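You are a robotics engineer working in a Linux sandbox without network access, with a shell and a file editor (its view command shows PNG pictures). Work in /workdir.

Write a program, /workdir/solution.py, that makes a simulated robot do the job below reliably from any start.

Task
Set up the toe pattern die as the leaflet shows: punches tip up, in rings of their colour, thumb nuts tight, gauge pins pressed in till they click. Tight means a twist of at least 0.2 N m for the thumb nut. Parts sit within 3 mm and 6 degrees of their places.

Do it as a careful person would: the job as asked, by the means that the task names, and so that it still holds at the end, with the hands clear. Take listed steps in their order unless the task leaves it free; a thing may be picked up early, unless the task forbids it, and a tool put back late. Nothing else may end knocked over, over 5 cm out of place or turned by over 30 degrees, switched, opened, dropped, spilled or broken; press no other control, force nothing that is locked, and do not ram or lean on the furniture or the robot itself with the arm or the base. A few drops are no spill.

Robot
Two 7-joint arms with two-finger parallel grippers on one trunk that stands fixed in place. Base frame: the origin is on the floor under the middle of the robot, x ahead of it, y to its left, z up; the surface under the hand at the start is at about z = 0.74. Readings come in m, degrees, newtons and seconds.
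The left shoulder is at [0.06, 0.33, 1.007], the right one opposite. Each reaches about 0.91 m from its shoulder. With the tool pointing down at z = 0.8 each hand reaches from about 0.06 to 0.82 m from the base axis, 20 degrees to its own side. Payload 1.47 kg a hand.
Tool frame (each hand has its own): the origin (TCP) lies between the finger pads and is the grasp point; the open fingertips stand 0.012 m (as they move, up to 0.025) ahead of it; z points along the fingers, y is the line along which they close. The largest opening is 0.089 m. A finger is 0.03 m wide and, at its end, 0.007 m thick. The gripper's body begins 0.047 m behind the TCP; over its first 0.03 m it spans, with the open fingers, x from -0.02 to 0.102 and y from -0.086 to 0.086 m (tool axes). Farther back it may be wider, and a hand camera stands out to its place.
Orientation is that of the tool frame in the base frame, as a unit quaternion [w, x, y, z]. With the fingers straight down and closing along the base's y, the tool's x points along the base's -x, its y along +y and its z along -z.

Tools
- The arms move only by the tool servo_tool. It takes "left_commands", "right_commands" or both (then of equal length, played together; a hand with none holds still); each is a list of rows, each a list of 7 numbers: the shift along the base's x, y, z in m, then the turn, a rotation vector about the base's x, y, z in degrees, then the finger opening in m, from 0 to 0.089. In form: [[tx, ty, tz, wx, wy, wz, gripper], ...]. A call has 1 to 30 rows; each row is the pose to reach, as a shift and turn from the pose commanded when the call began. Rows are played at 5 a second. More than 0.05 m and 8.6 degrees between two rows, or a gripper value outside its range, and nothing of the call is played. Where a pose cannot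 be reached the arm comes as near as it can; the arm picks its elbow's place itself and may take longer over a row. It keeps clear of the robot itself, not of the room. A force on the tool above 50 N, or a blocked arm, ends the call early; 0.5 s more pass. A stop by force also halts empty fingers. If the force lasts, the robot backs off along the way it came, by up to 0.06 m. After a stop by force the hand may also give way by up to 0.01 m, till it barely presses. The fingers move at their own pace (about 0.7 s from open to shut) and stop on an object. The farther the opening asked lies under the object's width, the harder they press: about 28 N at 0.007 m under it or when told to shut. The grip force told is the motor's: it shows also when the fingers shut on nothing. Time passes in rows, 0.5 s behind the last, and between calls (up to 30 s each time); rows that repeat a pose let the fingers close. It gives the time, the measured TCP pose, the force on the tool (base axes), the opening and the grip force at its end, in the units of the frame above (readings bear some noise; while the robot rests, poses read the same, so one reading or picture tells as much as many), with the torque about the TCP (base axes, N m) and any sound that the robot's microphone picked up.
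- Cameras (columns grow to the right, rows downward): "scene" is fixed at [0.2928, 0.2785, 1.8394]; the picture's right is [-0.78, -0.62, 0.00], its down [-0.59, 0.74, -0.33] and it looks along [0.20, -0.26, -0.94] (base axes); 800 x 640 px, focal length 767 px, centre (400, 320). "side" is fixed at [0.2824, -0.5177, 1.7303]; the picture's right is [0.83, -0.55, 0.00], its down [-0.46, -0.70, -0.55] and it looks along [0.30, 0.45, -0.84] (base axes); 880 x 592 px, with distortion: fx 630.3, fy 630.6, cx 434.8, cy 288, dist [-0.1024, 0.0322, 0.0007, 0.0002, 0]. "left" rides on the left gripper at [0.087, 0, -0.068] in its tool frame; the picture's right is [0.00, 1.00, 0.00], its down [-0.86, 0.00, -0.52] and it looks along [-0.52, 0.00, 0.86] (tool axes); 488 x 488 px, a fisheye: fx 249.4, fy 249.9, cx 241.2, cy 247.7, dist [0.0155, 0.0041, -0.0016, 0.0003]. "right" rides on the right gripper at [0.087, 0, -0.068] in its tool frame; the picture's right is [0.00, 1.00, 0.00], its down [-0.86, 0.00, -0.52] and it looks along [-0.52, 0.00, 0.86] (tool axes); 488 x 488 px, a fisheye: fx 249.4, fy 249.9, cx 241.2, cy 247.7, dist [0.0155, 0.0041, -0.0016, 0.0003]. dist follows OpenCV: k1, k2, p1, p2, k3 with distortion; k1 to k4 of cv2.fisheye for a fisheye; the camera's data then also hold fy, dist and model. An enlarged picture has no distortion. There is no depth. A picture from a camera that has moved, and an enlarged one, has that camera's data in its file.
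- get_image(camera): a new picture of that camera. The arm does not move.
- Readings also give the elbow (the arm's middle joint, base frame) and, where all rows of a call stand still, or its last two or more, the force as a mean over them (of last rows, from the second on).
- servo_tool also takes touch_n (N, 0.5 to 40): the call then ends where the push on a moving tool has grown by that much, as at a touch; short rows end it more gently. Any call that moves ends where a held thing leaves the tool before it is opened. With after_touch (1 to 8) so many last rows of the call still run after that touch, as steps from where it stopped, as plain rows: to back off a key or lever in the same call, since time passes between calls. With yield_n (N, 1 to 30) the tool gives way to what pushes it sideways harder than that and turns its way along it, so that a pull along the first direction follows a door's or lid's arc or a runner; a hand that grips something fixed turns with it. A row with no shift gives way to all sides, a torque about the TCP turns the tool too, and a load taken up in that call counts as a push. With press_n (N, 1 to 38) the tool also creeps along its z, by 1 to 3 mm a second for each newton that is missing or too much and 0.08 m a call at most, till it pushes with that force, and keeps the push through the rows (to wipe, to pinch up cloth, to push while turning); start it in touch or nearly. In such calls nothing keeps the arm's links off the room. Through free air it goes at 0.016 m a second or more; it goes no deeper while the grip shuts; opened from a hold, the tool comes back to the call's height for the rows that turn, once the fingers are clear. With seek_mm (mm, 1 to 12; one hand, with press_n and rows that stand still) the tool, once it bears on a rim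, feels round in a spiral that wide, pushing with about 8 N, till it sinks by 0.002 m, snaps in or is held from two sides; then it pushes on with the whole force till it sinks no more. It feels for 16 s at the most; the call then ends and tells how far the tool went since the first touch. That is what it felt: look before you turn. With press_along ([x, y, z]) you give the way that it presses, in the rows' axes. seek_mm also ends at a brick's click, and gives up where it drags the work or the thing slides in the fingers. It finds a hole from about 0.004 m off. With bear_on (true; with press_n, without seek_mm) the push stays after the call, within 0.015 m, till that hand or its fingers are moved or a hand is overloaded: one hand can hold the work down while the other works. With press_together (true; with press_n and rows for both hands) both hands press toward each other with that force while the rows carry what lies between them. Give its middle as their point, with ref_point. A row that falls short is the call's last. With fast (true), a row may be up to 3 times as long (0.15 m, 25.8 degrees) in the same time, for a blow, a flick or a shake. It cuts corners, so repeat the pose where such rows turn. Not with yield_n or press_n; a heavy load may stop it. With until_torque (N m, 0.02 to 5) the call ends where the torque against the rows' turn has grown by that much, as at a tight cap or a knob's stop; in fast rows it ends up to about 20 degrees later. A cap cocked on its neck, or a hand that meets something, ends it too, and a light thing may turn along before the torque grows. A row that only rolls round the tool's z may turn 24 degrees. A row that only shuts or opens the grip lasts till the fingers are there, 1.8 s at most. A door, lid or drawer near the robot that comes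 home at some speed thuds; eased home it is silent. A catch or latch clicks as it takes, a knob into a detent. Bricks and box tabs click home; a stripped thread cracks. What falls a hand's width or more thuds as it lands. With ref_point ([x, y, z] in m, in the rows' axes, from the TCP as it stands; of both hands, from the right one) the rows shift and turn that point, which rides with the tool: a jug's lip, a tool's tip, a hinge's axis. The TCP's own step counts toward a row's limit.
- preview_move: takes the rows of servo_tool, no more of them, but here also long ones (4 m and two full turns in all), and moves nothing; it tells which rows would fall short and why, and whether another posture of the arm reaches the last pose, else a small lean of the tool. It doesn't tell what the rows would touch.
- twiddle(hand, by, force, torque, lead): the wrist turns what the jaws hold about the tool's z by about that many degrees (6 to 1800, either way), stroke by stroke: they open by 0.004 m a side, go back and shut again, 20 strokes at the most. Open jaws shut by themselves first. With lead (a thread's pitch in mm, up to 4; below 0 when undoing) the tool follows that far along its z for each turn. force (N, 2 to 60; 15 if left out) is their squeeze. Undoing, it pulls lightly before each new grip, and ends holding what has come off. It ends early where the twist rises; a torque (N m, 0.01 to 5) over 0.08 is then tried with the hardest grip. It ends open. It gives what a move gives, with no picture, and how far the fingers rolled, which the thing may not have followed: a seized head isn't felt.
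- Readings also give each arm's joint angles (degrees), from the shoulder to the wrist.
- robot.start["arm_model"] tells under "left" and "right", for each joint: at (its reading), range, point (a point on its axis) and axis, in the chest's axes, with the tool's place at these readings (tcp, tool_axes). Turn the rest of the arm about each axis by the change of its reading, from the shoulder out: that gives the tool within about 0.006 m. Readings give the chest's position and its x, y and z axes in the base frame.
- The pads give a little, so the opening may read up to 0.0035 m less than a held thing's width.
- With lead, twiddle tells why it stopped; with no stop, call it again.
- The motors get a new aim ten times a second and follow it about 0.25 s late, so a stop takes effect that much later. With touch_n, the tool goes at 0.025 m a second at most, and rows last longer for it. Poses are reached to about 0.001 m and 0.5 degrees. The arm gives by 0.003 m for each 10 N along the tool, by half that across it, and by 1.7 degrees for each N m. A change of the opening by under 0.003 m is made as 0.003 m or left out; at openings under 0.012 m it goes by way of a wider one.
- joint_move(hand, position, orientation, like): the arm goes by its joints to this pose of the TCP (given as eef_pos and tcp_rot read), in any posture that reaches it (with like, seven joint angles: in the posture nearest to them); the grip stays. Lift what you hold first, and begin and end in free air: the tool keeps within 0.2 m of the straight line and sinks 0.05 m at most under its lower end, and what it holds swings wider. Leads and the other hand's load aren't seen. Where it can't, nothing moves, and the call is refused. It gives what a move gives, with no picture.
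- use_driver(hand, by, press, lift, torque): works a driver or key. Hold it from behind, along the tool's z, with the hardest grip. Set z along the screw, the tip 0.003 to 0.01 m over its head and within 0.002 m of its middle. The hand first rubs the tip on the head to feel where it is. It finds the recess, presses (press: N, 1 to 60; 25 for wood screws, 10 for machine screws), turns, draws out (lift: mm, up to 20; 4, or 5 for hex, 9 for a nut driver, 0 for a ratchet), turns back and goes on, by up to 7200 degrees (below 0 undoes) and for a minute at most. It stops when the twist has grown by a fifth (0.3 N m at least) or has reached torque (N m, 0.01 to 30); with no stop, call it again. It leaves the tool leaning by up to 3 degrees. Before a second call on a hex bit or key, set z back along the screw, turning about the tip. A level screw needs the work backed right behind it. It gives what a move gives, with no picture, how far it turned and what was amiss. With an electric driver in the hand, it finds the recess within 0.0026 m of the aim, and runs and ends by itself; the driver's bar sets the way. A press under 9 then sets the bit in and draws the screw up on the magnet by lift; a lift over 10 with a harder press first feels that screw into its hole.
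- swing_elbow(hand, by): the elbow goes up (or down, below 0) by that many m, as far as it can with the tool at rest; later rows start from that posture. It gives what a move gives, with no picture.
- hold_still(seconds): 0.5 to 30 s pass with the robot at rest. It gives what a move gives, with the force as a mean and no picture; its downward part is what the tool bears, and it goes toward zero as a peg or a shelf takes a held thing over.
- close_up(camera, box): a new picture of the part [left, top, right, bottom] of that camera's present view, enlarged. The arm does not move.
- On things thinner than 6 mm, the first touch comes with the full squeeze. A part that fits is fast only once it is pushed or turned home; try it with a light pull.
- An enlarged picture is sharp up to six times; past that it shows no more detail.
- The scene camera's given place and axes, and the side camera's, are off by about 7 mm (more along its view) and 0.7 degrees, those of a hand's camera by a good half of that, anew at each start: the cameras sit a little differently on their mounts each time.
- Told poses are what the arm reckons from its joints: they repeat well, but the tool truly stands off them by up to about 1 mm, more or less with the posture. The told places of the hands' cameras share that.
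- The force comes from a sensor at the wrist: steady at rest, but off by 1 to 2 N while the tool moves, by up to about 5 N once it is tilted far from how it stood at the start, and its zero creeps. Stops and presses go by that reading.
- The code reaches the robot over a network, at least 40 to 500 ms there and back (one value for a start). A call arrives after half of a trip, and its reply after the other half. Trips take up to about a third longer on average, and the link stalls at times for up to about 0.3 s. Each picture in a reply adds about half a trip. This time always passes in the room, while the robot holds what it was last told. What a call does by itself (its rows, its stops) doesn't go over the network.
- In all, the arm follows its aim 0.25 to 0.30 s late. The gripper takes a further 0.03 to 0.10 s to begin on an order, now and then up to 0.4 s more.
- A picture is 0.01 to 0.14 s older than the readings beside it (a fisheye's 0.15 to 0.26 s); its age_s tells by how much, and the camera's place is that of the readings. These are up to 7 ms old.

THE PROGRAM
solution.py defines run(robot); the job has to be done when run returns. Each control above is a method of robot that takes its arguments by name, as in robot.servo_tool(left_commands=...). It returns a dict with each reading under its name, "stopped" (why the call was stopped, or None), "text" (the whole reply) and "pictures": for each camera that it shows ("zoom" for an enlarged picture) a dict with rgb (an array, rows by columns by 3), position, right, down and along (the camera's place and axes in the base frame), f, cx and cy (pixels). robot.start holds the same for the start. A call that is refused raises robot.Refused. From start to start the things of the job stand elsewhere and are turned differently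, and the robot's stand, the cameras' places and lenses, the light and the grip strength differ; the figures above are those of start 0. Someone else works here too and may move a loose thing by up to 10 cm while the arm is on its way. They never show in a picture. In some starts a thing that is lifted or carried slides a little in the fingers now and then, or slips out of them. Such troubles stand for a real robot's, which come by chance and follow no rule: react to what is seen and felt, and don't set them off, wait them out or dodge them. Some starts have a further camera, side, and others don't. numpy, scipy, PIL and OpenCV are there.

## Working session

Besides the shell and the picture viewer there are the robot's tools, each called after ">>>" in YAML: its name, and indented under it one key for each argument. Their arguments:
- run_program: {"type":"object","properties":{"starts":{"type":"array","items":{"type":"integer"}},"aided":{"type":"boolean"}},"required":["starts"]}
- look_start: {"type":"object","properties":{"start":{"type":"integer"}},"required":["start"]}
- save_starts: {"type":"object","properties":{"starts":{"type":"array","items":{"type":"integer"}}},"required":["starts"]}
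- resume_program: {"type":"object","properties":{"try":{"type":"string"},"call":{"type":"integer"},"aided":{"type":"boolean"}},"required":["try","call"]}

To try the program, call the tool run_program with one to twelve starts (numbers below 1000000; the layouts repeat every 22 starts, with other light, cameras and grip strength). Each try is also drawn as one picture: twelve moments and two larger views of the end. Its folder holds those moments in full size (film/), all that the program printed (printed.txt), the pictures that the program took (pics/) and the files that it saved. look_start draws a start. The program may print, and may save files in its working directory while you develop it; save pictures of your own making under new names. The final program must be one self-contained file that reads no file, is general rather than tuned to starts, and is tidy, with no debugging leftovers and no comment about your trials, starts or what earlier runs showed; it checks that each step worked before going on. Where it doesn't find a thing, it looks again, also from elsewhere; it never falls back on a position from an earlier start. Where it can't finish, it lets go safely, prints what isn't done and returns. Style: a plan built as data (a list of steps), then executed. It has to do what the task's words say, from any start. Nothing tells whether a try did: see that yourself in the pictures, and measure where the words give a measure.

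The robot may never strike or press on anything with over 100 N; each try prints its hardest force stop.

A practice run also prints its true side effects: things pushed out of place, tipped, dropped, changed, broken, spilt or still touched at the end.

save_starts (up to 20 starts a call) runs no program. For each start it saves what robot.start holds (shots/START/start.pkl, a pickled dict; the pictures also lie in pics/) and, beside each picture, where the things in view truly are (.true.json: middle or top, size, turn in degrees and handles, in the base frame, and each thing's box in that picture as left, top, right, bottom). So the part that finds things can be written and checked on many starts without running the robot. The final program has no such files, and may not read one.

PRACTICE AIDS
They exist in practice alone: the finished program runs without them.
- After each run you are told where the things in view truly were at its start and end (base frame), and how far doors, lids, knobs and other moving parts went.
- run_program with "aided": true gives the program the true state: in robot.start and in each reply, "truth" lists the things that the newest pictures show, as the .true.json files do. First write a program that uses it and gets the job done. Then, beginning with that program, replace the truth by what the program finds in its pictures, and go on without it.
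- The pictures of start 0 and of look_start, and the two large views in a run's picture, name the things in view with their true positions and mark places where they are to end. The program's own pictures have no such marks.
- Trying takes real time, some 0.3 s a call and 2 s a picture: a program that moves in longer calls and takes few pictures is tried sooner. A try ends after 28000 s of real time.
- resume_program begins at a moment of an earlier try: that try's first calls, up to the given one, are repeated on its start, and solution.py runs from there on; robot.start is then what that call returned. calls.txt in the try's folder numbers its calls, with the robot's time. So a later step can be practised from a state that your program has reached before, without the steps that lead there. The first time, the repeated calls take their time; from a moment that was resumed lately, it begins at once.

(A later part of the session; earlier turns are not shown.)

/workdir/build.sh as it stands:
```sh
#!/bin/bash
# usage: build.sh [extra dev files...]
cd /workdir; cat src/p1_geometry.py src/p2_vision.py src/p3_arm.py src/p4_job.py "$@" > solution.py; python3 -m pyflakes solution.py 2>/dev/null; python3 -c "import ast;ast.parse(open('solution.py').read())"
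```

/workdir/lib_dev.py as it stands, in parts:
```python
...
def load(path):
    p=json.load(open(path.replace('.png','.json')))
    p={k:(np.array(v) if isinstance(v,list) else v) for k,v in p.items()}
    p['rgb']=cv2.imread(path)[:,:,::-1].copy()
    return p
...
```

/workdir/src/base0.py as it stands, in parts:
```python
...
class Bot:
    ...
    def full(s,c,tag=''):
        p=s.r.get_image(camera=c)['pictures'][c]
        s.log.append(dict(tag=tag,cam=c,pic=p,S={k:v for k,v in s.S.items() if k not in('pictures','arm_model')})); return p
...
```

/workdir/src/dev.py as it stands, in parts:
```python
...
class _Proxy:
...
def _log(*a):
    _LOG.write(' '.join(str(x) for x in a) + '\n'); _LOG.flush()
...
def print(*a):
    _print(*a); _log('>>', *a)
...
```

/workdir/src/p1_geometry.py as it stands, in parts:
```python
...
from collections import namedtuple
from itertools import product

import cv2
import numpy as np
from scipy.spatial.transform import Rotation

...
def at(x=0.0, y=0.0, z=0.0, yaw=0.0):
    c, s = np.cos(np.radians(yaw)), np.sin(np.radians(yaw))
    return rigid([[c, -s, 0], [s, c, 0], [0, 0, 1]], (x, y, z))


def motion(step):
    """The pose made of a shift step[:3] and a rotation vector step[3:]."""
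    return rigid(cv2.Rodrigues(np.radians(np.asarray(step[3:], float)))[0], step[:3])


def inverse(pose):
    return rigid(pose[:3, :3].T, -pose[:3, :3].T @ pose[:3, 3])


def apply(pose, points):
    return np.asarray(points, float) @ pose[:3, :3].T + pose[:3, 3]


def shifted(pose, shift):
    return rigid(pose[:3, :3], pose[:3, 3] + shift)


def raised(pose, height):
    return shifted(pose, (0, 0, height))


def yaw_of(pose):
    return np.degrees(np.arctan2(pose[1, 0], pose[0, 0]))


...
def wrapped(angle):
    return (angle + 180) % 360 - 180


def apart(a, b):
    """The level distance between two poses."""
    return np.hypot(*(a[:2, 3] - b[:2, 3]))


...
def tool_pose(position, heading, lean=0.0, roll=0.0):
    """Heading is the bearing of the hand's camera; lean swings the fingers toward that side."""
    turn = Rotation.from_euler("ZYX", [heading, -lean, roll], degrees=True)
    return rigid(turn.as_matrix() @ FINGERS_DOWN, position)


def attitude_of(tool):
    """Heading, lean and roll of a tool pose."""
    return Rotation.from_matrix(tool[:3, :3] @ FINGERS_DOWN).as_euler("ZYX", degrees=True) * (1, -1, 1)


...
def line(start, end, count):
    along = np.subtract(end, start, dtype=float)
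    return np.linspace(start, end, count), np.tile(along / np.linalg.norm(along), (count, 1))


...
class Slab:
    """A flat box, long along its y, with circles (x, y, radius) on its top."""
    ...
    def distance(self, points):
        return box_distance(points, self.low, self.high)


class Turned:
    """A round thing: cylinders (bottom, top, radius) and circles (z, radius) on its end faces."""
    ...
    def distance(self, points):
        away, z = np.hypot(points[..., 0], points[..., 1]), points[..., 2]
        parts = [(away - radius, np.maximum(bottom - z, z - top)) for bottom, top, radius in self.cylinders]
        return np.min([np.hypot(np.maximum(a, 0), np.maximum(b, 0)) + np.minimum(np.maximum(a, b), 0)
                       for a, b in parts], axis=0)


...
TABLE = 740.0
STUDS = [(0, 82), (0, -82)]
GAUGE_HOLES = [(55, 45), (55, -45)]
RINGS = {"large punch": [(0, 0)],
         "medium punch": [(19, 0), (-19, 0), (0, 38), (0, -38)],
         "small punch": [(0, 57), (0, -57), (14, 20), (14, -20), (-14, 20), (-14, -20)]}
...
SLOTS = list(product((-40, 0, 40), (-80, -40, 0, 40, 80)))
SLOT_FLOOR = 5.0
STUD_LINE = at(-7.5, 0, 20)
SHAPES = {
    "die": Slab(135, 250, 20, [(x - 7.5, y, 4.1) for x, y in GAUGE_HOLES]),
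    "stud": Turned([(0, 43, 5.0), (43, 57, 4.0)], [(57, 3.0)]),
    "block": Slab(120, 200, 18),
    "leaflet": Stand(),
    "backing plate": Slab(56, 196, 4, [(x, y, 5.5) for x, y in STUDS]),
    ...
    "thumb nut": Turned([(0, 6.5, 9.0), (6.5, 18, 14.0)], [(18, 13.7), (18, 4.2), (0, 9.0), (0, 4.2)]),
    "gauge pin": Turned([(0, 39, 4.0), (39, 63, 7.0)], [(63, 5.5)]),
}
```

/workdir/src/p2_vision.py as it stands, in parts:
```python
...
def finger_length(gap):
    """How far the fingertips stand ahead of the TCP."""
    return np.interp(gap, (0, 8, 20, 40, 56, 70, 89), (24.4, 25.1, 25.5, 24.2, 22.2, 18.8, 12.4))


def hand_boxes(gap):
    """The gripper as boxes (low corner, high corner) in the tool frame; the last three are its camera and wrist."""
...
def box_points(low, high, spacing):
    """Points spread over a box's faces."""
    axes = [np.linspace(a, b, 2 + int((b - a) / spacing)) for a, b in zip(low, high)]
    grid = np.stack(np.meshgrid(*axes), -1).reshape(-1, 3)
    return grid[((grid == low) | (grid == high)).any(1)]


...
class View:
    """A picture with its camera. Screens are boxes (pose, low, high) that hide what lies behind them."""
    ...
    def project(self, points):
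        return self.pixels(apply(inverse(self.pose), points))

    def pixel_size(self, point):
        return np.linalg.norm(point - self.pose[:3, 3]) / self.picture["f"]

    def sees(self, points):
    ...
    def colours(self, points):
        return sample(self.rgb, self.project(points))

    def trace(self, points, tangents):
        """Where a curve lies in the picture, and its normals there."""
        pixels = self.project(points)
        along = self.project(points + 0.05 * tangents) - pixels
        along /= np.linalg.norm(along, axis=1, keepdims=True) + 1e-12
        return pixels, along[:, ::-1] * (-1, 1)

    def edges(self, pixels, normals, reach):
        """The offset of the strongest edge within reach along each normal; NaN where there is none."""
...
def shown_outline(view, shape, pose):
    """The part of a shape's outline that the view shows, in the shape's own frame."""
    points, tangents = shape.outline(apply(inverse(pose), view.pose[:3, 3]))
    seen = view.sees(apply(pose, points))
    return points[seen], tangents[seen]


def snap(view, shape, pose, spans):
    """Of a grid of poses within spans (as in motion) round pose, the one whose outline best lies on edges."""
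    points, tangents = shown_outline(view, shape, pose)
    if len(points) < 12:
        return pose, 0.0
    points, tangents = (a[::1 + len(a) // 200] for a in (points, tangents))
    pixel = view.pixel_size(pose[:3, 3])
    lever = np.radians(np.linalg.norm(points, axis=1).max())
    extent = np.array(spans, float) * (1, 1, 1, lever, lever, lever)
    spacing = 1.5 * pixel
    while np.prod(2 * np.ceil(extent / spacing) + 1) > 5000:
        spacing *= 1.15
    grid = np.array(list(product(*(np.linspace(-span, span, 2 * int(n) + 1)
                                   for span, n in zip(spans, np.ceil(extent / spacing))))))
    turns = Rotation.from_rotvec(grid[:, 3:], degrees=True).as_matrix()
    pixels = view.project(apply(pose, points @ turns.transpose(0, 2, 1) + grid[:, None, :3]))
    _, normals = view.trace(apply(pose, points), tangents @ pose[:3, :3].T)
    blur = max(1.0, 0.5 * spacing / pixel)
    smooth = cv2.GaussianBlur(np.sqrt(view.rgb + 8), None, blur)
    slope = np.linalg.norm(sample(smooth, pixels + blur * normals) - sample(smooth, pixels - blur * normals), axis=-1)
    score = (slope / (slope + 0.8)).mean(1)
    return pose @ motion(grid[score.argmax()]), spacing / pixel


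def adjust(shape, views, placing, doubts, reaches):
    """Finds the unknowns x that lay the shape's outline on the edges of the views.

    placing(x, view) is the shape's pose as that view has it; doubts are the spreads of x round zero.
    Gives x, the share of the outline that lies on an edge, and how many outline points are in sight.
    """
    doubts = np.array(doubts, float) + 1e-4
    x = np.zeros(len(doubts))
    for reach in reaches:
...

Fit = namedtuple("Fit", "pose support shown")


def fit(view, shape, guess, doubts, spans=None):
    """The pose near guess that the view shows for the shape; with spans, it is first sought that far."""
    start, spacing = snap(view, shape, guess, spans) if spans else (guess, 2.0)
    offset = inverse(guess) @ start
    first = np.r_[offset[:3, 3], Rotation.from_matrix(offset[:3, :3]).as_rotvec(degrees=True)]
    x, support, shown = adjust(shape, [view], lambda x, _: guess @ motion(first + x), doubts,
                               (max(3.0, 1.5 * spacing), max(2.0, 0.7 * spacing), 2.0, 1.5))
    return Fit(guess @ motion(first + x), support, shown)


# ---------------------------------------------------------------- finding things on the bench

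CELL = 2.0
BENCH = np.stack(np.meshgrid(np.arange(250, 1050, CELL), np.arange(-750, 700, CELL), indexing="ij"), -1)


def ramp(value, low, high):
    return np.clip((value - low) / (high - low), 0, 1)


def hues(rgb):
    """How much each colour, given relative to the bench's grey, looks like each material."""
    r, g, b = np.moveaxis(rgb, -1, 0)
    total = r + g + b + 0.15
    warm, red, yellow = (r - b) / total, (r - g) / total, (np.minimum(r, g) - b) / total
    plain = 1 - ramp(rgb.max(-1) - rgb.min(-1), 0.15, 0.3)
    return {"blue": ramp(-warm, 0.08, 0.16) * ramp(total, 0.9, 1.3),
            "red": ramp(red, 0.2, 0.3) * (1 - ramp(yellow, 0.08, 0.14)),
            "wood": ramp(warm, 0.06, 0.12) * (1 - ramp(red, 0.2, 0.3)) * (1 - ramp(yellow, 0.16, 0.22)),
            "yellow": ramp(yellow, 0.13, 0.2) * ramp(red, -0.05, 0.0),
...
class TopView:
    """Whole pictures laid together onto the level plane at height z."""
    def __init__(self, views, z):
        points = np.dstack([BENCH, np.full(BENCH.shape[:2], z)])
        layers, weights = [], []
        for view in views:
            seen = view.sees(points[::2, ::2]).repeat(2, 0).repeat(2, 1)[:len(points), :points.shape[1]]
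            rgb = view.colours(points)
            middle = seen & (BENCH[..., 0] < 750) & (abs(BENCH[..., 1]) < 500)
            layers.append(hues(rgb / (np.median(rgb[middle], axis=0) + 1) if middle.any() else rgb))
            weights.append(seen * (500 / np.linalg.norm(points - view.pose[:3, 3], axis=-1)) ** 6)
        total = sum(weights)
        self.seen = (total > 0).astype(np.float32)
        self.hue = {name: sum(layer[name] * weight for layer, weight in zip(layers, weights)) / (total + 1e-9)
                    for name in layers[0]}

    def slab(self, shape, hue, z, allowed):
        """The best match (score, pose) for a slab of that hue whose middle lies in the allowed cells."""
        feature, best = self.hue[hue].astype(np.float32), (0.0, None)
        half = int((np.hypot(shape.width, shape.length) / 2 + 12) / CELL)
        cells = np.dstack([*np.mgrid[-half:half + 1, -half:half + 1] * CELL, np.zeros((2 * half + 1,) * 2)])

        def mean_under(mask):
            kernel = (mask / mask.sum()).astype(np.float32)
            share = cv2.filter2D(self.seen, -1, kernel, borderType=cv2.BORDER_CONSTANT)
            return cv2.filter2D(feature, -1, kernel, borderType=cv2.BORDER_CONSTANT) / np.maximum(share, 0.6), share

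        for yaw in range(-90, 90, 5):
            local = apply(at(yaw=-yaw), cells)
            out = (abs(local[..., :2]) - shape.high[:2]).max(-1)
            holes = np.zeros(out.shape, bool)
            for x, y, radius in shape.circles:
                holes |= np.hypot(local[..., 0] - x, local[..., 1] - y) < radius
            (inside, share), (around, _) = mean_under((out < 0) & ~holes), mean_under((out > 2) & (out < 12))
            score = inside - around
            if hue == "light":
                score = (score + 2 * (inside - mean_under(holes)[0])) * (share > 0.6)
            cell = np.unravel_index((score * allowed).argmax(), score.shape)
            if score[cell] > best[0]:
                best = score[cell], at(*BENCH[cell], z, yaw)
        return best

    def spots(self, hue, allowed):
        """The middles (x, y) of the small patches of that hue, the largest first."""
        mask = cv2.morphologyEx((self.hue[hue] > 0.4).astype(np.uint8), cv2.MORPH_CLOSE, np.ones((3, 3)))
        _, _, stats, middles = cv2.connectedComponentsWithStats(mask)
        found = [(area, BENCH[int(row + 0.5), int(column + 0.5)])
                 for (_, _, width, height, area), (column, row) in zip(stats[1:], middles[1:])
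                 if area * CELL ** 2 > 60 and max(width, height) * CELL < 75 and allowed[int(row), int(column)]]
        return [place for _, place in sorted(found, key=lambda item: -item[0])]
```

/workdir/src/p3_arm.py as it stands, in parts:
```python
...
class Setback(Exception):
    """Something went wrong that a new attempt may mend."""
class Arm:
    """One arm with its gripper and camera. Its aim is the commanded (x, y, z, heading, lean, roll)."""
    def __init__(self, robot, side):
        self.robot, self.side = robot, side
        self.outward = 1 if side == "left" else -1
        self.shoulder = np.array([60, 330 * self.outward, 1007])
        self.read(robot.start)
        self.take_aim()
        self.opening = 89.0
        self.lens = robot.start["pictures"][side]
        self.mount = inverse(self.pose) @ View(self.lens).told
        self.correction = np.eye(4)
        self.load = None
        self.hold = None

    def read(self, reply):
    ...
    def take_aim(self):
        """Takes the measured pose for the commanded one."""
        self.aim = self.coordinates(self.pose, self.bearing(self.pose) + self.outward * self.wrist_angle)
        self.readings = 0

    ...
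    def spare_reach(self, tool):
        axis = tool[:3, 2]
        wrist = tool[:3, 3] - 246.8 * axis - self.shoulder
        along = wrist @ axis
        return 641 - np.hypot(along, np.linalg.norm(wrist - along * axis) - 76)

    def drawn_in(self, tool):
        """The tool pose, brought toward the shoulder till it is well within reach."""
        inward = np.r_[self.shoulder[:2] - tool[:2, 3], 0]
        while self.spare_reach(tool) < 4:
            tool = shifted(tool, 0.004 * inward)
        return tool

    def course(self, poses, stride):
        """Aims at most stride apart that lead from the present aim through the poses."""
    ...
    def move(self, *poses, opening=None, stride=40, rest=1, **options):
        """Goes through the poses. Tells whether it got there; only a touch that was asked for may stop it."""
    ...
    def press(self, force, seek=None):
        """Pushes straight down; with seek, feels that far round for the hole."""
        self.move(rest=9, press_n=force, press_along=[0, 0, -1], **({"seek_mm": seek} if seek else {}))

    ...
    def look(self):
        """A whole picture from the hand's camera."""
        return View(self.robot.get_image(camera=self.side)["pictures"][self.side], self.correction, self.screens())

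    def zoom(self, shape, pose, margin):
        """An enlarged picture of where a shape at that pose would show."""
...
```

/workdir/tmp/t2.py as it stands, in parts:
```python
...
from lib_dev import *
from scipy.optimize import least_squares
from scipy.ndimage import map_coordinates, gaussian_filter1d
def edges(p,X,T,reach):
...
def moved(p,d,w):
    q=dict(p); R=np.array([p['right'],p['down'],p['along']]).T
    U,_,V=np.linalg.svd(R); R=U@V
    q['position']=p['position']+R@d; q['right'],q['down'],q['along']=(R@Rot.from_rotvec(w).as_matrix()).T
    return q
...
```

View /workdir/tmp/a.png

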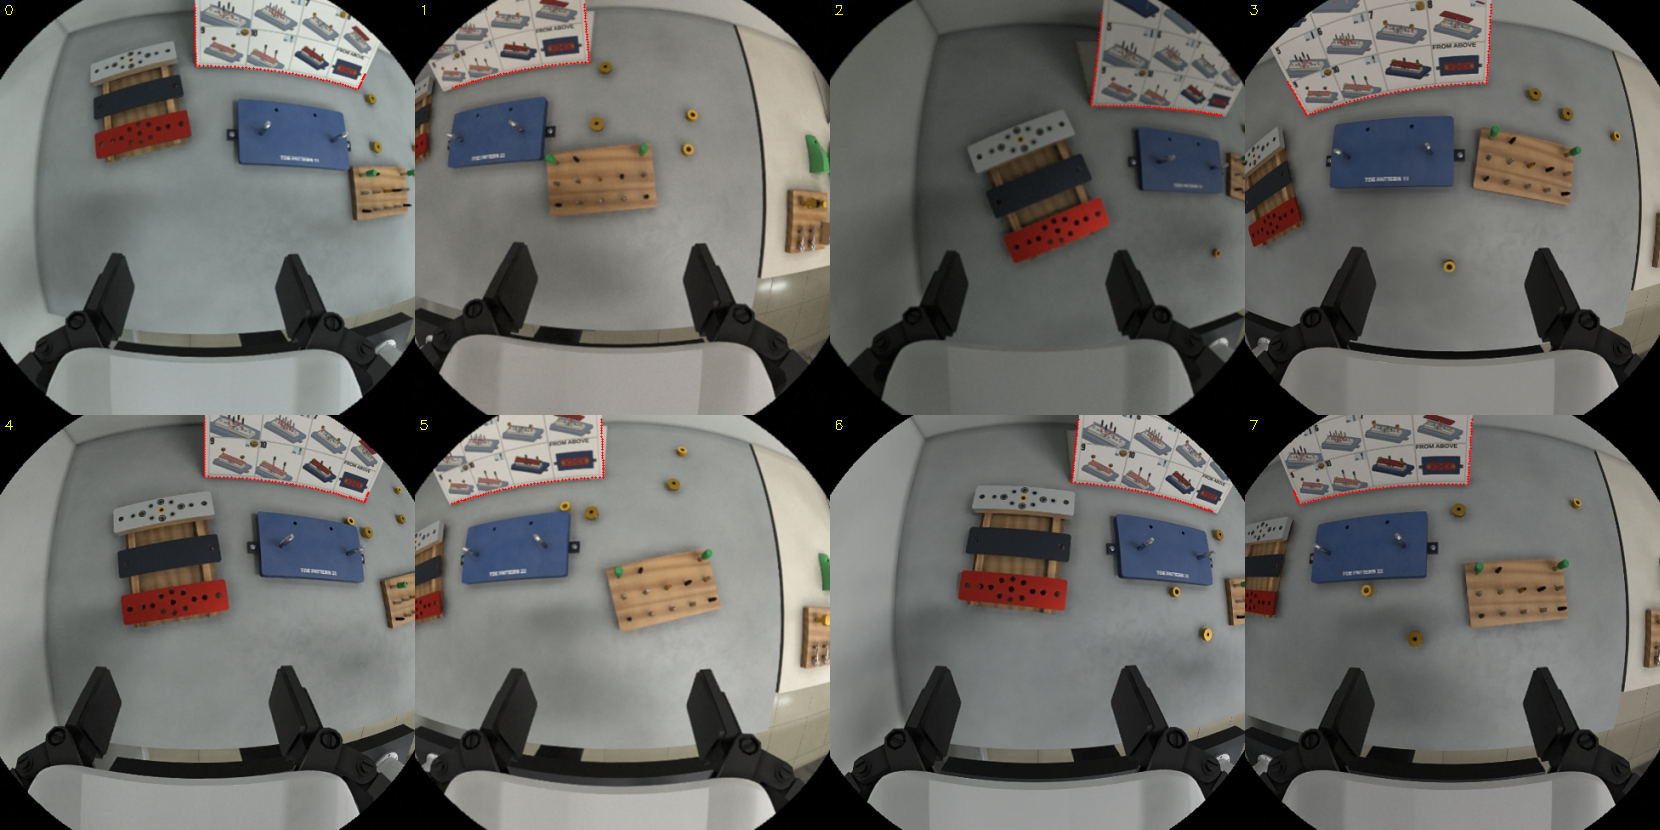

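```bash
cd /workdir && python3 - <<'E'
s=open('src/p2_vision.py').read()
a=s.index('def adjust('); b=s.index('# ---------------------------------------------------------------- finding things')
s=s[:a]+'''Fit = namedtuple("Fit", "pose support shown")


def fit(view, shape, guess, doubts, spans=None):
    """The pose near guess that lays the shape's outline on the view's edges.

    Doubts are the likely errors of guess (as in motion); with spans, the shape is first sought that far.
    Support is the share of the outline in sight that lies on an edge, shown the count of its points.
    """
    step, spacing = snap(view, shape, guess, spans) if spans else (np.zeros(6), 2.0)
    stiffness = (np.array(doubts, float) + 1e-3) ** -2
    pixel = view.pixel_size(guess[:3, 3])
    for reach in (max(3.0, 1.5 * spacing), max(2.0, 0.7 * spacing), 2.0, 1.5):
        pose = guess @ motion(step)
        points, tangents = shown_outline(view, shape, pose)
        if len(points) < 12:
            return Fit(guess, 0.0, len(points))
        pixels, normals = view.trace(apply(pose, points), tangents @ pose[:3, :3].T)
        miss = np.nan_to_num(view.edges(pixels, normals, reach), nan=1e3)
        slopes = np.column_stack([((view.project(apply(guess @ motion(step + 0.01 * unit), points)) - pixels)
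                                   * normals).sum(1) / 0.01 for unit in np.eye(6)])
        noise = len(points) * (0.04 ** 2 + (0.012 / pixel) ** 2)
        change = np.zeros(6)
        for _ in range(10):
            weight = 1 / (1 + ((miss - slopes @ change) / max(0.35, reach / 5)) ** 2) / noise
            change = np.linalg.solve(slopes.T * weight @ slopes + np.diag(stiffness),
                                     slopes.T * weight @ miss - stiffness * step)
        step = step + change
    return Fit(guess @ motion(step), (abs(miss - slopes @ change) < 0.6 + 0.08 / pixel).mean(), len(points))


'''+s[b:]
s=s.replace('''"""Of a grid of poses within spans (as in motion) round pose, the one whose outline best lies on edges."""''','''"""Of a grid of steps (as in motion) within spans, the one that best lays the outline on edges, and its spacing."""''')
s=s.replace('''        return pose, 0.0
''','''        return np.zeros(6), 0.0
''').replace('return pose @ motion(grid[score.argmax()]), spacing / pixel','return grid[score.argmax()], spacing / pixel')
a=s.index('        self.seen = (total > 0)'); 
s=s[:a]+'''        self.hue = {name: sum(layer[name] * weight for layer, weight in zip(layers, weights)) / (total + 1e-9)
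                    for name in layers[0]}
        self.hue["light"][total == 0] = 0.5

    def slabs(self, shape, hue, z, allowed):
        """The likeliest poses for a slab of that hue whose middle lies in the allowed cells."""
        half = int((np.hypot(shape.width, shape.length) / 2 + 12) / CELL)
        cells = np.dstack([*np.mgrid[-half:half + 1, -half:half + 1] * CELL, np.zeros((2 * half + 1,) * 2)])
        yaws, scores = range(-90, 90, 5), []
        for yaw in yaws:
            local = apply(at(yaw=-yaw), cells)
            out = (abs(local[..., :2]) - shape.high[:2]).max(-1)
            holes = np.zeros(out.shape, bool)
            for x, y, radius in shape.circles:
                holes |= np.hypot(local[..., 0] - x, local[..., 1] - y) < min(radius, 5.5)
            face, around = (out < 0) & ~holes, (out > 2) & (out < 12)
            kernel = face / face.sum() - around / around.sum()
            if hue == "light":
                kernel = 0.5 * kernel + 2 * (face / face.sum() - holes / holes.sum())
            scores.append(cv2.filter2D(self.hue[hue].astype(np.float32), -1, kernel.astype(np.float32)))
        score, turn = np.max(scores, 0) * allowed, np.argmax(scores, 0)
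        poses = []
        while len(poses) < 3 and score.max() > 0.25:
            cell = np.unravel_index(score.argmax(), score.shape)
            poses.append(at(*BENCH[cell], z, yaws[turn[cell]]))
            score[np.linalg.norm(BENCH - BENCH[cell], axis=-1) < 30] = 0
        return poses

'''+s[s.index('    def spots('):]
open('src/p2_vision.py','w').write(s)

s=open('src/p1_geometry.py').read()
s=s.replace('from itertools import product\n','from functools import lru_cache\nfrom itertools import product\n').replace('from scipy.spatial','from scipy.optimize import least_squares\nfrom scipy.spatial')
s=s.replace('''    "block": Slab(120, 200, 18),
''','''    "lug": Slab(28, 26, 12),
    "rack": Slab(270, 160, 20),
    "block": Slab(120, 200, 18),
''')
s+='''PLATES = {"stripper plate": "red", "backing plate": "dark", "punch holder": "light"}
STANDING_IN_BLOCK = (*RINGS, "gauge pin")
LYING_LOOSE = ("spring", "thumb nut")

# bite: how far below its top the fingertips take a part; seat: its final height over the die;
# mouth: how far over its seat it starts to go in; drop: from how far over its seat it may be let go;
# guide: the thing that its place is measured from.
Handling = namedtuple("Handling", "bite seat mouth drop guide")
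HANDLING = {
    "backing plate": Handling(8, 0, 57, 9, "die"),
    "punch holder": Handling(15, 4, 53, 6, "die"),
    **{kind: Handling(17, 4, 18, 11, "punch holder") for kind in RINGS},
    "spring": Handling(12, 22, 35, 16, "die"),
    "stripper plate": Handling(11, 38, 19, 2, "die"),
    "thumb nut": Handling(10, 44, 13, 13, "die"),
    "gauge pin": Handling(18, -15, 15, 0, "die"),
}

Step = namedtuple("Step", "kind place finish")
PLAN = [
    Step("backing plate", (0, 0), "let_down"),
    Step("punch holder", (0, 0), "let_down"),
    *[Step(kind, place, "let_down") for kind, places in RINGS.items() for place in places],
    *[Step("spring", place, "let_down") for place in STUDS],
    Step("stripper plate", (0, 0), "let_down"),
    *[Step("thumb nut", place, "screw_tight") for place in STUDS],
    *[Step("gauge pin", place, "press_home") for place in GAUGE_HOLES],
]

'''
s=s.replace('''    "gauge pin": Turned([(0, 39, 4.0), (39, 63, 7.0)], [(63, 5.5)]),
}

''','''    "gauge pin": Turned([(0, 39, 4.0), (39, 63, 7.0)], [(63, 5.5)]),
}
''')
open('src/p1_geometry.py','w').write(s)
E
cat > src/p4_job.py <<'E'

# ---------------------------------------------------------------- what is on the bench

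class Thing:
    """A thing on the bench; doubt is how far its pose may be off."""

    def __init__(self, kind, pose, doubt=0.0):
        self.kind, self.shape, self.pose, self.doubt = kind, SHAPES[kind], pose, doubt
        self.step = None
        self.lost = False


@lru_cache(maxsize=None)
def hand_points(gap):
    """Points on the gripper, and the berth that each is given."""
    points = np.vstack([box_points(low, high, 3 if high[2] > -5 else 12) for low, high in hand_boxes(gap)])
    return points, 6 * ramp(-points[:, 2], 0, 50)


class Bench:
    """The things as they were last seen, and the looks that find them."""

    LEFT_WALL, RIGHT_END, BACK_WALL = 605, -600, 360

    def __init__(self, arms):
        self.arms, self.things = arms, []

    def all(self, *kinds):
        return [thing for thing in self.things if thing.kind in kinds]

    def one(self, kind):
        return next(iter(self.all(kind)), None)

    def loose(self, *kinds):
        return [thing for thing in self.all(*kinds) if not thing.step]

    def forget(self, things):
        self.things = [thing for thing in self.things if thing not in things]

    def clearance(self, tool, gap, skip=()):
        """The least room round the gripper."""
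        points, berth = hand_points(round(gap))
        points = apply(tool, points)
        least = (points[:, 2] - TABLE - berth).min()
        if self.one("die"):
            x, y = self.one("die").pose[:2, 3]
            least = min(least, y + self.LEFT_WALL - points[:, 1].max(), x + self.BACK_WALL - points[:, 0].max())
        for thing in self.things:
            if thing not in skip:
                local = apply(inverse(thing.pose), points)
                near = ((local > thing.shape.low - 25) & (local < thing.shape.high + 25)).all(1)
                if near.any():
                    least = min(least, (thing.shape.distance(local[near]) - berth[near]).min() - thing.doubt)
        return least

    def screened(self, view, thing):
        """The view, told of the other things that may hide this one."""
        others = [(other.pose, other.shape.low, other.shape.high) for other in self.things
                  if other is not thing and other.kind not in ("leaflet", "rack", "lug")]
        return View(view.picture, inverse(view.told) @ view.pose, view.screens + others)

    def measure(self, arm, thing, doubts, spans=None, margin=6):
        view = self.screened(arm.zoom(thing.shape, thing.pose, margin + (spans[0] if spans else 0)), thing)
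        return fit(view, thing.shape, thing.pose, doubts, spans)

    def free_cells(self, *kinds):
        """The cells of the top view that lie on the bench, in front of the leaflet and off things of these kinds."""
        local = apply(inverse(self.one("die").pose), np.dstack([BENCH, np.full(BENCH.shape[:2], TABLE + 5)]))
        free = (local[..., 1] < self.LEFT_WALL) & (local[..., 1] > self.RIGHT_END) & (local[..., 0] < self.BACK_WALL)
        for thing in self.all("leaflet", *kinds):
            inside = apply(inverse(thing.pose) @ self.one("die").pose, local)[..., :2]
            free &= ~((inside > thing.shape.low[:2]) & (inside < thing.shape.high[:2])).all(-1)
        return free

    def find_slab(self, kind, hue, z, views, allowed):
        shape = SHAPES[kind]
        for guess in TopView(views, z + shape.height).slabs(shape, hue, z, allowed):
            view = min(views, key=lambda view: apart(view.pose, guess) - 300 * view.sees(guess[None, :3, 3])[0])
            found = fit(view, shape, guess, (10, 10, 1, 0.3, 0.3, 5), (10, 10, 0, 0, 0, 5))
            if found.support > 0.45:
                self.things.append(Thing(kind, at(*found.pose[:2, 3], z, yaw_of(found.pose)), 2))
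                return self.things[-1]
        return None

    def find_leaflet(self, views):
        fits = [fit(view, SHAPES["leaflet"], self.one("die").pose @ at(145), (30, 30, 1, 0.5, 1, 6),
                    (55, 70, 0, 0, 0, 12)) for view in views]
        best = max(fits, key=lambda found: found.support * found.shown)
        if best.support > 0.5:
            self.things.append(Thing("leaflet", at(*best.pose[:2, 3], TABLE, yaw_of(best.pose)), 6))

    def find_rings(self, views):
        """Finds the springs and nuts from where the hands are."""
        self.forget(self.loose(*LYING_LOOSE))
        allowed = self.free_cells("block", "punch holder")
        spots = []
        for view in views:
            spots += [spot for spot in TopView([view], TABLE + 12).spots("yellow", allowed)
                      if all(np.linalg.norm(spot - other) > 15 for other in spots)]
        for spot in spots:
            guess = at(*spot, TABLE)
            arm, _ = min(zip(self.arms, views),
                         key=lambda pair: apart(pair[1].pose, guess) - 300 * pair[1].sees(guess[None, :3, 3])[0])
            view = self.screened(arm.zoom(SHAPES["thumb nut"], guess, 14), None)
            fits = {kind: fit(view, SHAPES[kind], guess, (10, 10, 0.5, 0.3, 0.3, 0), (14, 14, 0, 0, 0, 0))
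                    for kind in LYING_LOOSE}
            kind = max(fits, key=lambda kind: fits[kind].support)
            if fits[kind].support > 0.5 and all(apart(other.pose, fits[kind].pose) > 15
                                                for other in self.all(*LYING_LOOSE)):
                self.things.append(Thing(kind, at(*fits[kind].pose[:2, 3], TABLE), 1.5))

    def stock_block(self, arm):
        """Tells what stands in each hole of the block, from where the hand is."""
        self.forget(self.loose(*STANDING_IN_BLOCK))
        block = self.one("block")
        view = arm.zoom(Slab(120, 200, 65), block.pose, 8)
        found = fit(view, block.shape, block.pose, (5, 5, 0.5, 0.2, 0.2, 3), (8, 8, 0, 0, 0, 3))
        if found.support < 0.5:
            raise Setback("the block is not where it was")
        block.pose, block.doubt = at(*found.pose[:2, 3], TABLE, yaw_of(found.pose)), 0.5
        wood = np.median(view.colours(apply(block.pose, [(x + 12, y + 14, 18) for x, y in SLOTS])), axis=0)
        for x, y in SLOTS:
            foot = block.pose @ at(x, y, SLOT_FLOOR)
            head, body = (np.median(view.colours(apply(foot, line((0, 0, low), (0, 0, high), 9)[0])), axis=0) / wood
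                          for low, high in ((48, 58), (22, 32)))
            if head[1] > 1.8 * head[0]:
                kind = "gauge pin"
            elif body.max() < 0.3:
                kind = "medium punch"
            elif body[2] < 0.45 * body[0]:
                kind = "large punch"
            else:
                kind = "small punch"
            print(x, y, kind, head.round(2), body.round(2))
            found = fit(self.screened(view, None), SHAPES[kind], foot, (1, 1, 0.3, 1, 1, 0), (1.5, 1.5, 0, 0, 0, 0))
            if found.support > 0.4:
                self.things.append(Thing(kind, foot, 0.5))


# ---------------------------------------------------------------- choosing how to hold and set a part

Grasp = namedtuple("Grasp", "cost arm thing tool")
Setting = namedtuple("Setting", "cost yaw drop")
LOOK_HEIGHT = 45


def open_gap(thing):
    return thing.shape.width + (16 if thing.shape.width > 10 else 12)


def release_gap(thing):
    return thing.shape.width + (8 if thing.shape.width > 10 else 5)


def grip_on(thing, heading, lean, offset):
    """The tool's pose in a part's own frame; offset moves the fingers sideways along the part."""
    shape = thing.shape
    tips = tool_pose((0, 0, shape.height - HANDLING[thing.kind].bite), heading, lean)
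    return tips @ at(np.clip(lean / 4, -10, 10) + offset, 0, -finger_length(shape.width))


def best_setting(bench, arm, thing, hold, seat, handling):
    """The best way to set a part, held so, on the seat; None where the hand has no room or reach."""
    ways = []
    for yaw in (0, 180) if thing.kind in PLATES else range(0, 360, 15):
        tool = seat @ at(yaw=yaw) @ inverse(hold)
        spare = min(arm.spare_reach(raised(tool, height)) for height in (handling.drop, handling.mouth + 25))
        if spare > 0 and arm.winding(tool) < 160:
            ways.append((arm.winding(tool) / 40 + max(0, 12 - spare) / 2, yaw, tool))
    best, skip = None, [thing] + bench.all("rack")
    for cost, yaw, tool in sorted(ways, key=lambda way: way[0]):
        if best and cost >= best.cost:
            break
        for drop in np.linspace(0, handling.drop, 1 + int(np.ceil(handling.drop / 3))):
            room = min(bench.clearance(raised(tool, drop), gap, skip) for gap in (thing.shape.width, release_gap(thing)))
            total = cost + drop / 2 + 3 * max(0, 2.5 - room)
            if room > 0.8 and (not best or total < best.cost):
                best = Setting(total, yaw, drop)
            if room > 2.5:
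                break
    return best


def best_grasp(bench, things, seat, handling, most_lean=45):
    """The best grasp on one of the things that also lets it be set on the seat; None where there is none."""
    ways = []
    for thing, arm in product(things, bench.arms):
        bearing = arm.bearing(thing.pose) - yaw_of(thing.pose)
        headings = (-90, 90) if thing.kind in PLATES else range(0, 360, 15)
        leans = [lean for lean in (0, 2, 4, *range(7, 46, 4)) if lean <= most_lean]
        for heading, lean, sign in product(headings, leans, (1, -1)):
            if sign > 0 or lean:
                tool = thing.pose @ grip_on(thing, heading, sign * lean, 0)
                spare = min(arm.spare_reach(raised(tool, height)) for height in (0, LOOK_HEIGHT))
                winding = abs(wrapped(heading - bearing))
                if spare > 0 and winding < 160:
                    cost = lean / 2 + winding / 40 + max(0, 12 - spare) / 2 + apart(thing.pose, at(*arm.shoulder)) / 200
                    ways += [(cost + abs(offset) / 5, arm, thing, heading, sign * lean, offset)
                             for offset in ((0, -5, 5) if thing.kind in RINGS else (0,))]
    best, settings = None, {}
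    for cost, arm, thing, heading, lean, offset in sorted(ways, key=lambda way: way[0]):
        if best and cost >= best.cost:
            break
        grip = grip_on(thing, heading, lean, offset)
        if (arm, lean, offset) not in settings:
            settings[arm, lean, offset] = best_setting(bench, arm, thing, inverse(grip), seat, handling)
        setting = settings[arm, lean, offset]
        if not setting or (best and cost + setting.cost >= best.cost):
            continue
        skip = [thing] + (bench.all("rack") if thing.kind in PLATES else [])
        room = min(bench.clearance(raised(thing.pose @ grip, height), gap, skip)
                   for height, gap in ((0, open_gap(thing)), (0, thing.shape.width), (25, open_gap(thing))))
        total = cost + setting.cost + 3 * max(0, 2.5 - room)
        if room > 0.5 and (not best or total < best.cost):
            best = Grasp(total, arm, thing, grip)
    return best


# ---------------------------------------------------------------- the job

class Job:
    CRUISE = TABLE + 108

    def __init__(self, robot):
        self.arms = [Arm(robot, "left"), Arm(robot, "right")]
        self.bench = Bench(self.arms)

    # ---- getting about

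    def lifted(self, arm, tool):
        """The tool pose, raised till the hand and its load pass over everything on the bench."""
        points = hand_points(round(arm.gap))[0]
        if arm.load:
            points = np.vstack([points, apply(arm.hold, box_points(arm.load.shape.low, arm.load.shape.high, 100))])
        return arm.drawn_in(raised(tool, max(0, self.CRUISE - apply(tool, points)[:, 2].min())))

    def travel(self, arm, goal, opening=None):
        """Up, across and down to the goal, drawing back on the way where the leaflet is too near."""
        for other in self.arms:
            if other is not arm and not other.parked:
                self.park(other)
        self.cross(arm, goal, opening)

    def cross(self, arm, goal, opening=None):
        gap = arm.gap if opening is None else opening
        start, end = self.lifted(arm, arm.aimed), self.lifted(arm, goal)
        skip = [thing for thing in self.bench.things if thing.kind != "leaflet"]
        for back in (0, 50, 100, 150):
            middle = [shifted(start, (-back, 0, 0)), shifted(end, (-back, 0, 0))] if back else []
            path = [start, *middle, end, goal]
            if min(self.bench.clearance(tool_pose(aim[:3], *aim[3:]), gap, skip) for aim in arm.course(path, 30)) > 0:
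                break
        arm.parked = False
        arm.move(*path, opening=opening, stride=30 if arm.load else 45, rest=2)

    def park(self, arm):
        self.cross(arm, tool_pose((340, 250 if arm.side == "left" else -330, 1020), 0, 20))
        arm.parked = True

    # ---- looking

    def overlook(self):
        """Whole pictures of the bench from both hands."""
        for arm in self.arms:
            self.cross(arm, tool_pose((480, 230 * arm.outward, 1040), 0, 30), 89)
        return [arm.look() for arm in self.arms]

    def calibrate(self, arm):
        """Finds how the hand's camera truly sits, from views of the die with the wrist turned."""
        die = self.bench.one("die")
        corners = apply(at(z=die.shape.height), [(x, y, 0) for x in (-60, 60) for y in (-115, 0, 115)])
        bearing = arm.bearing(die.pose)
        above = arm.drawn_in(tool_pose(die.pose[:3, 3] + (-20, 0, 185), 0))[:3, 3]
        poses = [tool_pose(above, bearing + turn) for turn in (-100, 0, 100)]
        poses.append(tool_pose(above + (-60, 0, 10), bearing, 20))
        sightings = []
        for tool in poses:
            self.travel(arm, tool, 89)
            view = arm.zoom(die.shape, die.pose, 22)
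            found = fit(view, die.shape, die.pose, (10, 10, 5, 1, 1, 2), (16, 16, 0, 0, 0, 2))
            if found.support > 0.5:
                sightings.append((view, view.project(apply(found.pose, corners))))
        if len(sightings) < 3:
            raise Setback(f"the {arm.side} camera did not see the die well")

        def misses(x):
            points = apply(die.pose @ motion(x[6:]), corners)
            return np.concatenate([(view.pixels(apply(inverse(view.told @ motion(x[:6])), points)) - seen).ravel() / 0.5
                                   for view, seen in sightings] + [x / (5, 5, 5, 0.6, 0.6, 0.6, 20, 20, 0.05, 0.1, 0.1, 1)])

        solution = least_squares(misses, np.zeros(12))
        print(arm.side, solution.x.round(2), np.abs(solution.fun[:-12]).mean() / 2)
        arm.correction = motion(solution.x[:6])
        found = die.pose @ motion(solution.x[6:])
        die.pose, die.doubt = at(*found[:2, 3], TABLE, yaw_of(found)), 0.0

    def prepare(self):
        bench = self.bench
        bench.things = []
        die = bench.find_slab("die", "blue", TABLE, self.overlook(), True)
        if not die:
            raise Setback("the die is not in sight")
        for arm in self.arms:
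            self.calibrate(arm)
        bench.things += [Thing("stud", die.pose @ STUD_LINE @ at(*place)) for place in STUDS]
        bench.things += [Thing("lug", die.pose @ at(-7.5, y), 1) for y in (-138, 138)]
        self.survey()

    def survey(self):
        """Finds anew all that is not yet in its place."""
        bench, views = self.bench, self.overlook()
        bench.forget(bench.loose("leaflet", "block", *PLATES, *STANDING_IN_BLOCK))
        bench.find_leaflet(views)
        bench.find_slab("block", "wood", TABLE, views, bench.free_cells("die", "rack"))
        for kind, hue in PLATES.items():
            if not bench.one(kind):
                bench.find_slab(kind, hue, TABLE + 20, views, bench.free_cells("die", "block"))
        if not bench.one("rack") and bench.one("backing plate"):
            bench.things.append(Thing("rack", raised(bench.one("backing plate").pose, -20), 2))
        bench.find_rings(views)
        block, arm = bench.one("block"), self.arms[1]
        if block:
            self.travel(arm, arm.drawn_in(block.pose @ tool_pose((5, 0, 150), 0)), 89)
            bench.stock_block(arm)

    # ---- taking a part

    def seat(self, step):
        return self.bench.one("die").pose @ STUD_LINE @ at(*step.place, HANDLING[step.kind].seat)

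    def take(self, grasp):
        """Looks closely at the part and grips it. Tells whether it did; it doesn't where the part has moved."""
        arm, thing = grasp.arm, grasp.thing
        self.travel(arm, raised(thing.pose @ grasp.tool, LOOK_HEIGHT), open_gap(thing))
        if thing.kind in STANDING_IN_BLOCK:
            found = self.bench.measure(arm, thing, (1, 1, 0.3, 0.7, 0.7, 0), (3, 3, 0, 0, 0, 0))
        elif thing.kind in PLATES:
            found = self.bench.measure(arm, thing, (5, 5, 0.5, 0.2, 0.2, 3), (10, 10, 0, 0, 0, 4))
        else:
            found = self.bench.measure(arm, thing, (5, 5, 0.3, 0.2, 0.2, 0), (12, 12, 0, 0, 0, 0))
        if found.support < 0.45:
            thing.lost = True
            raise Setback(f"the {thing.kind} is not where it was")
        moved, thing.pose, thing.doubt = apart(found.pose, thing.pose), found.pose, 0.3
        if moved > 5:
            return False
        tool = at(*(thing.pose @ at(z=thing.shape.height - 8))[:2, 3], thing.pose[2, 3], yaw_of(thing.pose)) @ grasp.tool
        arm.move(raised(tool, 22), rest=0)
        if not arm.move(tool, touch_n=5):
            thing.lost = True
            raise Setback(f"the fingers met something beside the {thing.kind}")
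        arm.grip(0)
        if abs(arm.gap + 1.5 - thing.shape.width) > 3:
            thing.lost = True
            raise Setback(f"the fingers missed the {thing.kind}")
        arm.load, arm.hold = thing, inverse(arm.pose) @ thing.pose
        arm.hold[1, 3] = 0
        self.bench.forget([thing])
        arm.move(raised(arm.aimed, 22), stride=8, rest=0)
        return True

    def fetch(self, step):
        """Takes a part for the step, and gives the arm that holds it."""
        handling = HANDLING[step.kind]
        for _ in range(6):
            things = self.bench.loose(step.kind)
            if not things:
                raise Setback(f"no {step.kind} is in sight")
            grasp = best_grasp(self.bench, things, self.seat(step), handling, 2 if step.finish == "screw_tight" else 45)
            if not grasp:
                raise Setback(f"the hands cannot get at the {step.kind}")
            print(step, grasp.arm.side, round(grasp.cost, 1), attitude_of(grasp.thing.pose @ grasp.tool).round())
            if self.take(grasp):
                return grasp.arm
        raise Setback(f"the {step.kind} could not be taken")

    # ---- setting it in

    def measure_load(self, arm):
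        """Finds how the part lies in the fingers."""
        thing = arm.load
        turn = at(yaw=0 if thing.kind in PLATES else attitude_of(arm.pose)[0] - yaw_of(arm.pose @ arm.hold))
        thing.pose = arm.pose @ arm.hold @ turn
        if thing.kind in PLATES:
            found = self.bench.measure(arm, thing, (0.5, 3, 2, 3, 0.5, 0.5), (0, 4, 4, 4, 0, 0))
        else:
            found = self.bench.measure(arm, thing, (1.5, 0.5, 1.5, 0.5, 3, 0), (3, 0, 3, 0, 6, 0))
        if found.support > 0.4:
            arm.hold = inverse(arm.pose) @ found.pose @ inverse(turn)

    def set_in(self, arm, step):
        thing, handling, seat = arm.load, HANDLING[step.kind], self.seat(step)
        setting = best_setting(self.bench, arm, thing, arm.hold, seat, handling)
        if not setting:
            raise Setback(f"the hand has no room to set the {step.kind} in")
        print('  setting', setting)
        seat = seat @ at(yaw=setting.yaw)
        self.travel(arm, raised(seat, handling.mouth + 25) @ inverse(arm.hold))
        self.measure_load(arm)
        guide = self.bench.one(handling.guide)
        self.bench.things.append(thing)
        found = self.bench.measure(arm, guide, (2, 2, 0.5, 0.2, 0.2, 1), (2, 2, 0, 0, 0, 0))
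        self.bench.forget([thing])
        if found.support < 0.4:
            raise Setback(f"the {guide.kind} does not show well")
        seat = found.pose @ inverse(guide.pose) @ seat
        getattr(self, step.finish)(arm, seat, handling, setting)
        arm.load = None
        arm.move(raised(arm.aimed, LOOK_HEIGHT), rest=2)
        thing.pose, thing.step, thing.doubt = seat, step, 0.0
        found = self.bench.measure(arm, thing, (0.5, 0.5, 5, 1, 1, 0.5 if thing.kind in PLATES else 0), (0, 0, 14, 0, 0, 0))
        print('  seated', round(found.support, 2), (inverse(seat) @ found.pose)[:3, 3].round(1))
        thing.pose = self.seat(step)
        self.bench.things.append(thing)

    def height_over(self, arm, seat):
        return (inverse(seat) @ arm.pose @ arm.hold)[2, 3]

    def line_up(self, arm, seat, heights):
        """Comes down through these heights, taking out the arm's error at each."""
        error = np.zeros(3)
        for height in heights:
            tool = raised(seat, height) @ inverse(arm.hold)
            arm.move(shifted(tool, -error), stride=10)
            miss = (arm.pose @ arm.hold)[:3, 3] - raised(seat, height)[:3, 3]
            print('  miss', miss.round(2))
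            error += miss
        return shifted(seat, -error)

    def let_down(self, arm, seat, handling, setting):
        aim = self.line_up(arm, seat, [handling.mouth + 10, handling.mouth + 3])
        for _ in range(3):
            if arm.move(raised(aim, setting.drop) @ inverse(arm.hold), touch_n=3):
                break
            print('  touch at', self.height_over(arm, seat))
            if self.height_over(arm, seat) < handling.drop + 1:
                break
            arm.press(8, seek=3)
            print('  after seek', self.height_over(arm, seat), ((arm.pose @ arm.hold)[:3, 3] - seat[:3, 3]).round(2))
            aim = shifted(aim, np.r_[((arm.pose @ arm.hold)[:2, 3] - aim[:2, 3]), 0])
        thing, arm.load = arm.load, None
        arm.grip(release_gap(thing))

    def screw_tight(self, arm, seat, handling, setting):
        aim = self.line_up(arm, seat, [handling.mouth + 10, handling.mouth + 3])
        arm.move(raised(aim, handling.mouth - 5) @ inverse(arm.hold), touch_n=3)
        print('  touch at', self.height_over(arm, seat))
        arm.load = None
        for _ in range(4):
            arm.read(arm.robot.twiddle(hand=arm.side, by=1800, torque=0.3, lead=1.25))
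            arm.take_aim()
            arm.opening = arm.gap
            print('  nut at', self.height_over(arm, seat))
            if "twist" in arm.text:
                break

    def press_home(self, arm, seat, handling, setting):
        aim = self.line_up(arm, seat, [handling.mouth + 10, handling.mouth + 3])
        arm.move(aim @ inverse(arm.hold), touch_n=3)
        print('  touch at', self.height_over(arm, seat))
        arm.press(25, seek=3)
        print('  pin at', self.height_over(arm, seat))
        thing, arm.load = arm.load, None
        arm.grip(release_gap(thing))

    def do(self, step):
        self.set_in(self.fetch(step), step)
E
sed -i 's/        self.hold = None/        self.hold = None\n        self.parked = False/' src/p3_arm.py
cat > src/devrun.py <<'E'

def _plain(o, memo):
    if id(o) in memo: return ('@ref', id(o))
    if isinstance(o, (Job, Arm, Bench, Thing)):
        memo[id(o)] = 1
        return ('@obj', id(o), type(o).__name__, {k: _plain(v, memo) for k, v in vars(o).items() if k not in ('robot', 'shape')})
    if isinstance(o, Step): return ('@step', PLAN.index(o))
    if isinstance(o, list): return [_plain(v, memo) for v in o]
    return o
def _build(o, memo, robot):
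    if isinstance(o, tuple) and o and isinstance(o[0], str):
        if o[0] == '@ref': return memo[o[1]]
        if o[0] == '@step': return PLAN[o[1]]
        if o[0] == '@obj':
            x = memo[o[1]] = object.__new__(globals()[o[2]])
            for k, v in o[3].items(): setattr(x, k, _build(v, memo, robot))
            if o[2] == 'Thing': x.shape = SHAPES[x.kind]
            if o[2] in ('Arm', 'Job'): x.robot = robot
            return x
    if isinstance(o, list): return [_build(v, memo, robot) for v in o]
    return o
def _save(job, k):
    _pickle.dump((_R.n, _plain(job, {})), open(f'state{k:02d}.pkl', 'wb'))
    _log(f'==== state {k} at call {_R.n}, real {_time.time()-_T0:.0f} s, cpu {_time.process_time():.0f} s')
_T0 = _time.time()
def run(robot):
    global _R
    _R = robot = _Proxy(robot)
    try:
        if RESUME:
            robot.n, st = _pickle.load(open(f'/workdir/runs/{RESUME[0]}/state{RESUME[1]:02d}.pkl', 'rb'))
            job, first = _build(st, {}, robot), RESUME[1]
        else:
            job, first = Job(robot), 0
            job.prepare()
        for k in range(first, min(STOP, len(PLAN))):
            _save(job, k)
            job.do(PLAN[k])
        _save(job, min(STOP, len(PLAN)))
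    except Exception:
        print(_tb.format_exc()[-700:])
E
echo "RESUME=None; STOP=3" > src/cfg.py; ./build.sh src/dev.py src/devrun.py src/cfg.py
```

```text
(no output)
```

>>> run_program:
  starts: [0]

```text
start 0: the program ran to its end; ended at 44 s after 16 calls; force stops 0; side effects: none; picture: runs/009_start0/film.png
truly, at the start (base frame, m): backing plate middle [0.619, 0.324, 0.762], turned -63.0 degrees; punch holder middle [0.699, 0.365, 0.769], turned -63.0 degrees; stripper plate middle [0.539, 0.283, 0.763], turned -63.0 degrees; large punch middle [0.57, -0.307, 0.765], turned -90.0 degrees; medium punch middle [0.53, -0.227, 0.765], turned -90.0 degrees; medium punch middle [0.57, -0.347, 0.765], turned -90.0 degrees; medium punch middle [0.61, -0.267, 0.765], turned -90.0 degrees; medium punch middle [0.53, -0.387, 0.765], turned -90.0 degrees; small punch middle [0.53, -0.267, 0.765], turned -90.0 degrees; small punch middle [0.53, -0.307, 0.765], turned -90.0 degrees; small punch middle [0.53, -0.347, 0.765], turned -90.0 degrees; small punch middle [0.57, -0.227, 0.765], turned -90.0 degrees; small punch middle [0.57, -0.267, 0.765], turned -90.0 degrees; small punch middle [0.57, -0.387, 0.765], turned -90.0 degrees; urethane spring middle [0.72, 0.017, 0.748], turned 61.0 degrees; urethane spring middle [0.685, -0.157, 0.748], turned 120.0 degrees
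truly, at the end (base frame, m): backing plate middle [0.619, 0.324, 0.762], turned -63.0 degrees; punch holder middle [0.699, 0.365, 0.769], turned -63.0 degrees; stripper plate middle [0.539, 0.283, 0.763], turned -63.0 degrees; large punch middle [0.57, -0.307, 0.765], turned -90.0 degrees; medium punch middle [0.53, -0.227, 0.765], turned -90.0 degrees; medium punch middle [0.57, -0.347, 0.765], turned -90.0 degrees; medium punch middle [0.61, -0.267, 0.765], turned -90.0 degrees; medium punch middle [0.53, -0.387, 0.765], turned -90.0 degrees; small punch middle [0.53, -0.267, 0.765], turned -90.0 degrees; small punch middle [0.53, -0.307, 0.765], turned -90.0 degrees; small punch middle [0.53, -0.347, 0.765], turned -90.0 degrees; small punch middle [0.57, -0.227, 0.765], turned -90.0 degrees; small punch middle [0.57, -0.267, 0.765], turned -90.0 degrees; small punch middle [0.57, -0.387, 0.765], turned -90.0 degrees; urethane spring middle [0.72, 0.017, 0.748], turned 61.0 degrees; urethane spring middle [0.685, -0.157, 0.748], turned 120.0 degrees
left [-0.27 -0.15  3.55  0.14  0.16 -0.14  0.25 -2.97  0.   -0.01 -0.02  0.01] 0.1362818413946402
park
    self.cross(arm, tool_pose((340, 250 if arm.side == "left" else -330, 1020), 0, 20))
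    ~~~~~~~~~~^^^^^^^^^^^^^^^^^^^^^^^^^^^^^^^^^^^^^^^^^^^^^^^^^^^^^^^^^^^^^^^^^^^^^^^^^
  File "solution.py", line 882, in cross
    arm.move(*path, opening=opening, stride=30 if arm.load else 45, rest=2)
    ~~~~~~~~^^^^^^^^^^^^^^^^^^^^^^^^^^^^^^^^^^^^^^^^^^^^^^^^^^^^^^^^^^^^^^^
  File "solution.py", line 1149, in _move2
    return _move(self, *a, **k)
  File "solution.py", line 597, in move
    raise Setback(f"the {self.side} arm was stopped: {self.stopped}")
<run_path>.Setback: the left arm was stopped: stopped in row 11 (left hand): the arm was blocked; the commanded pose is now the measured one
```

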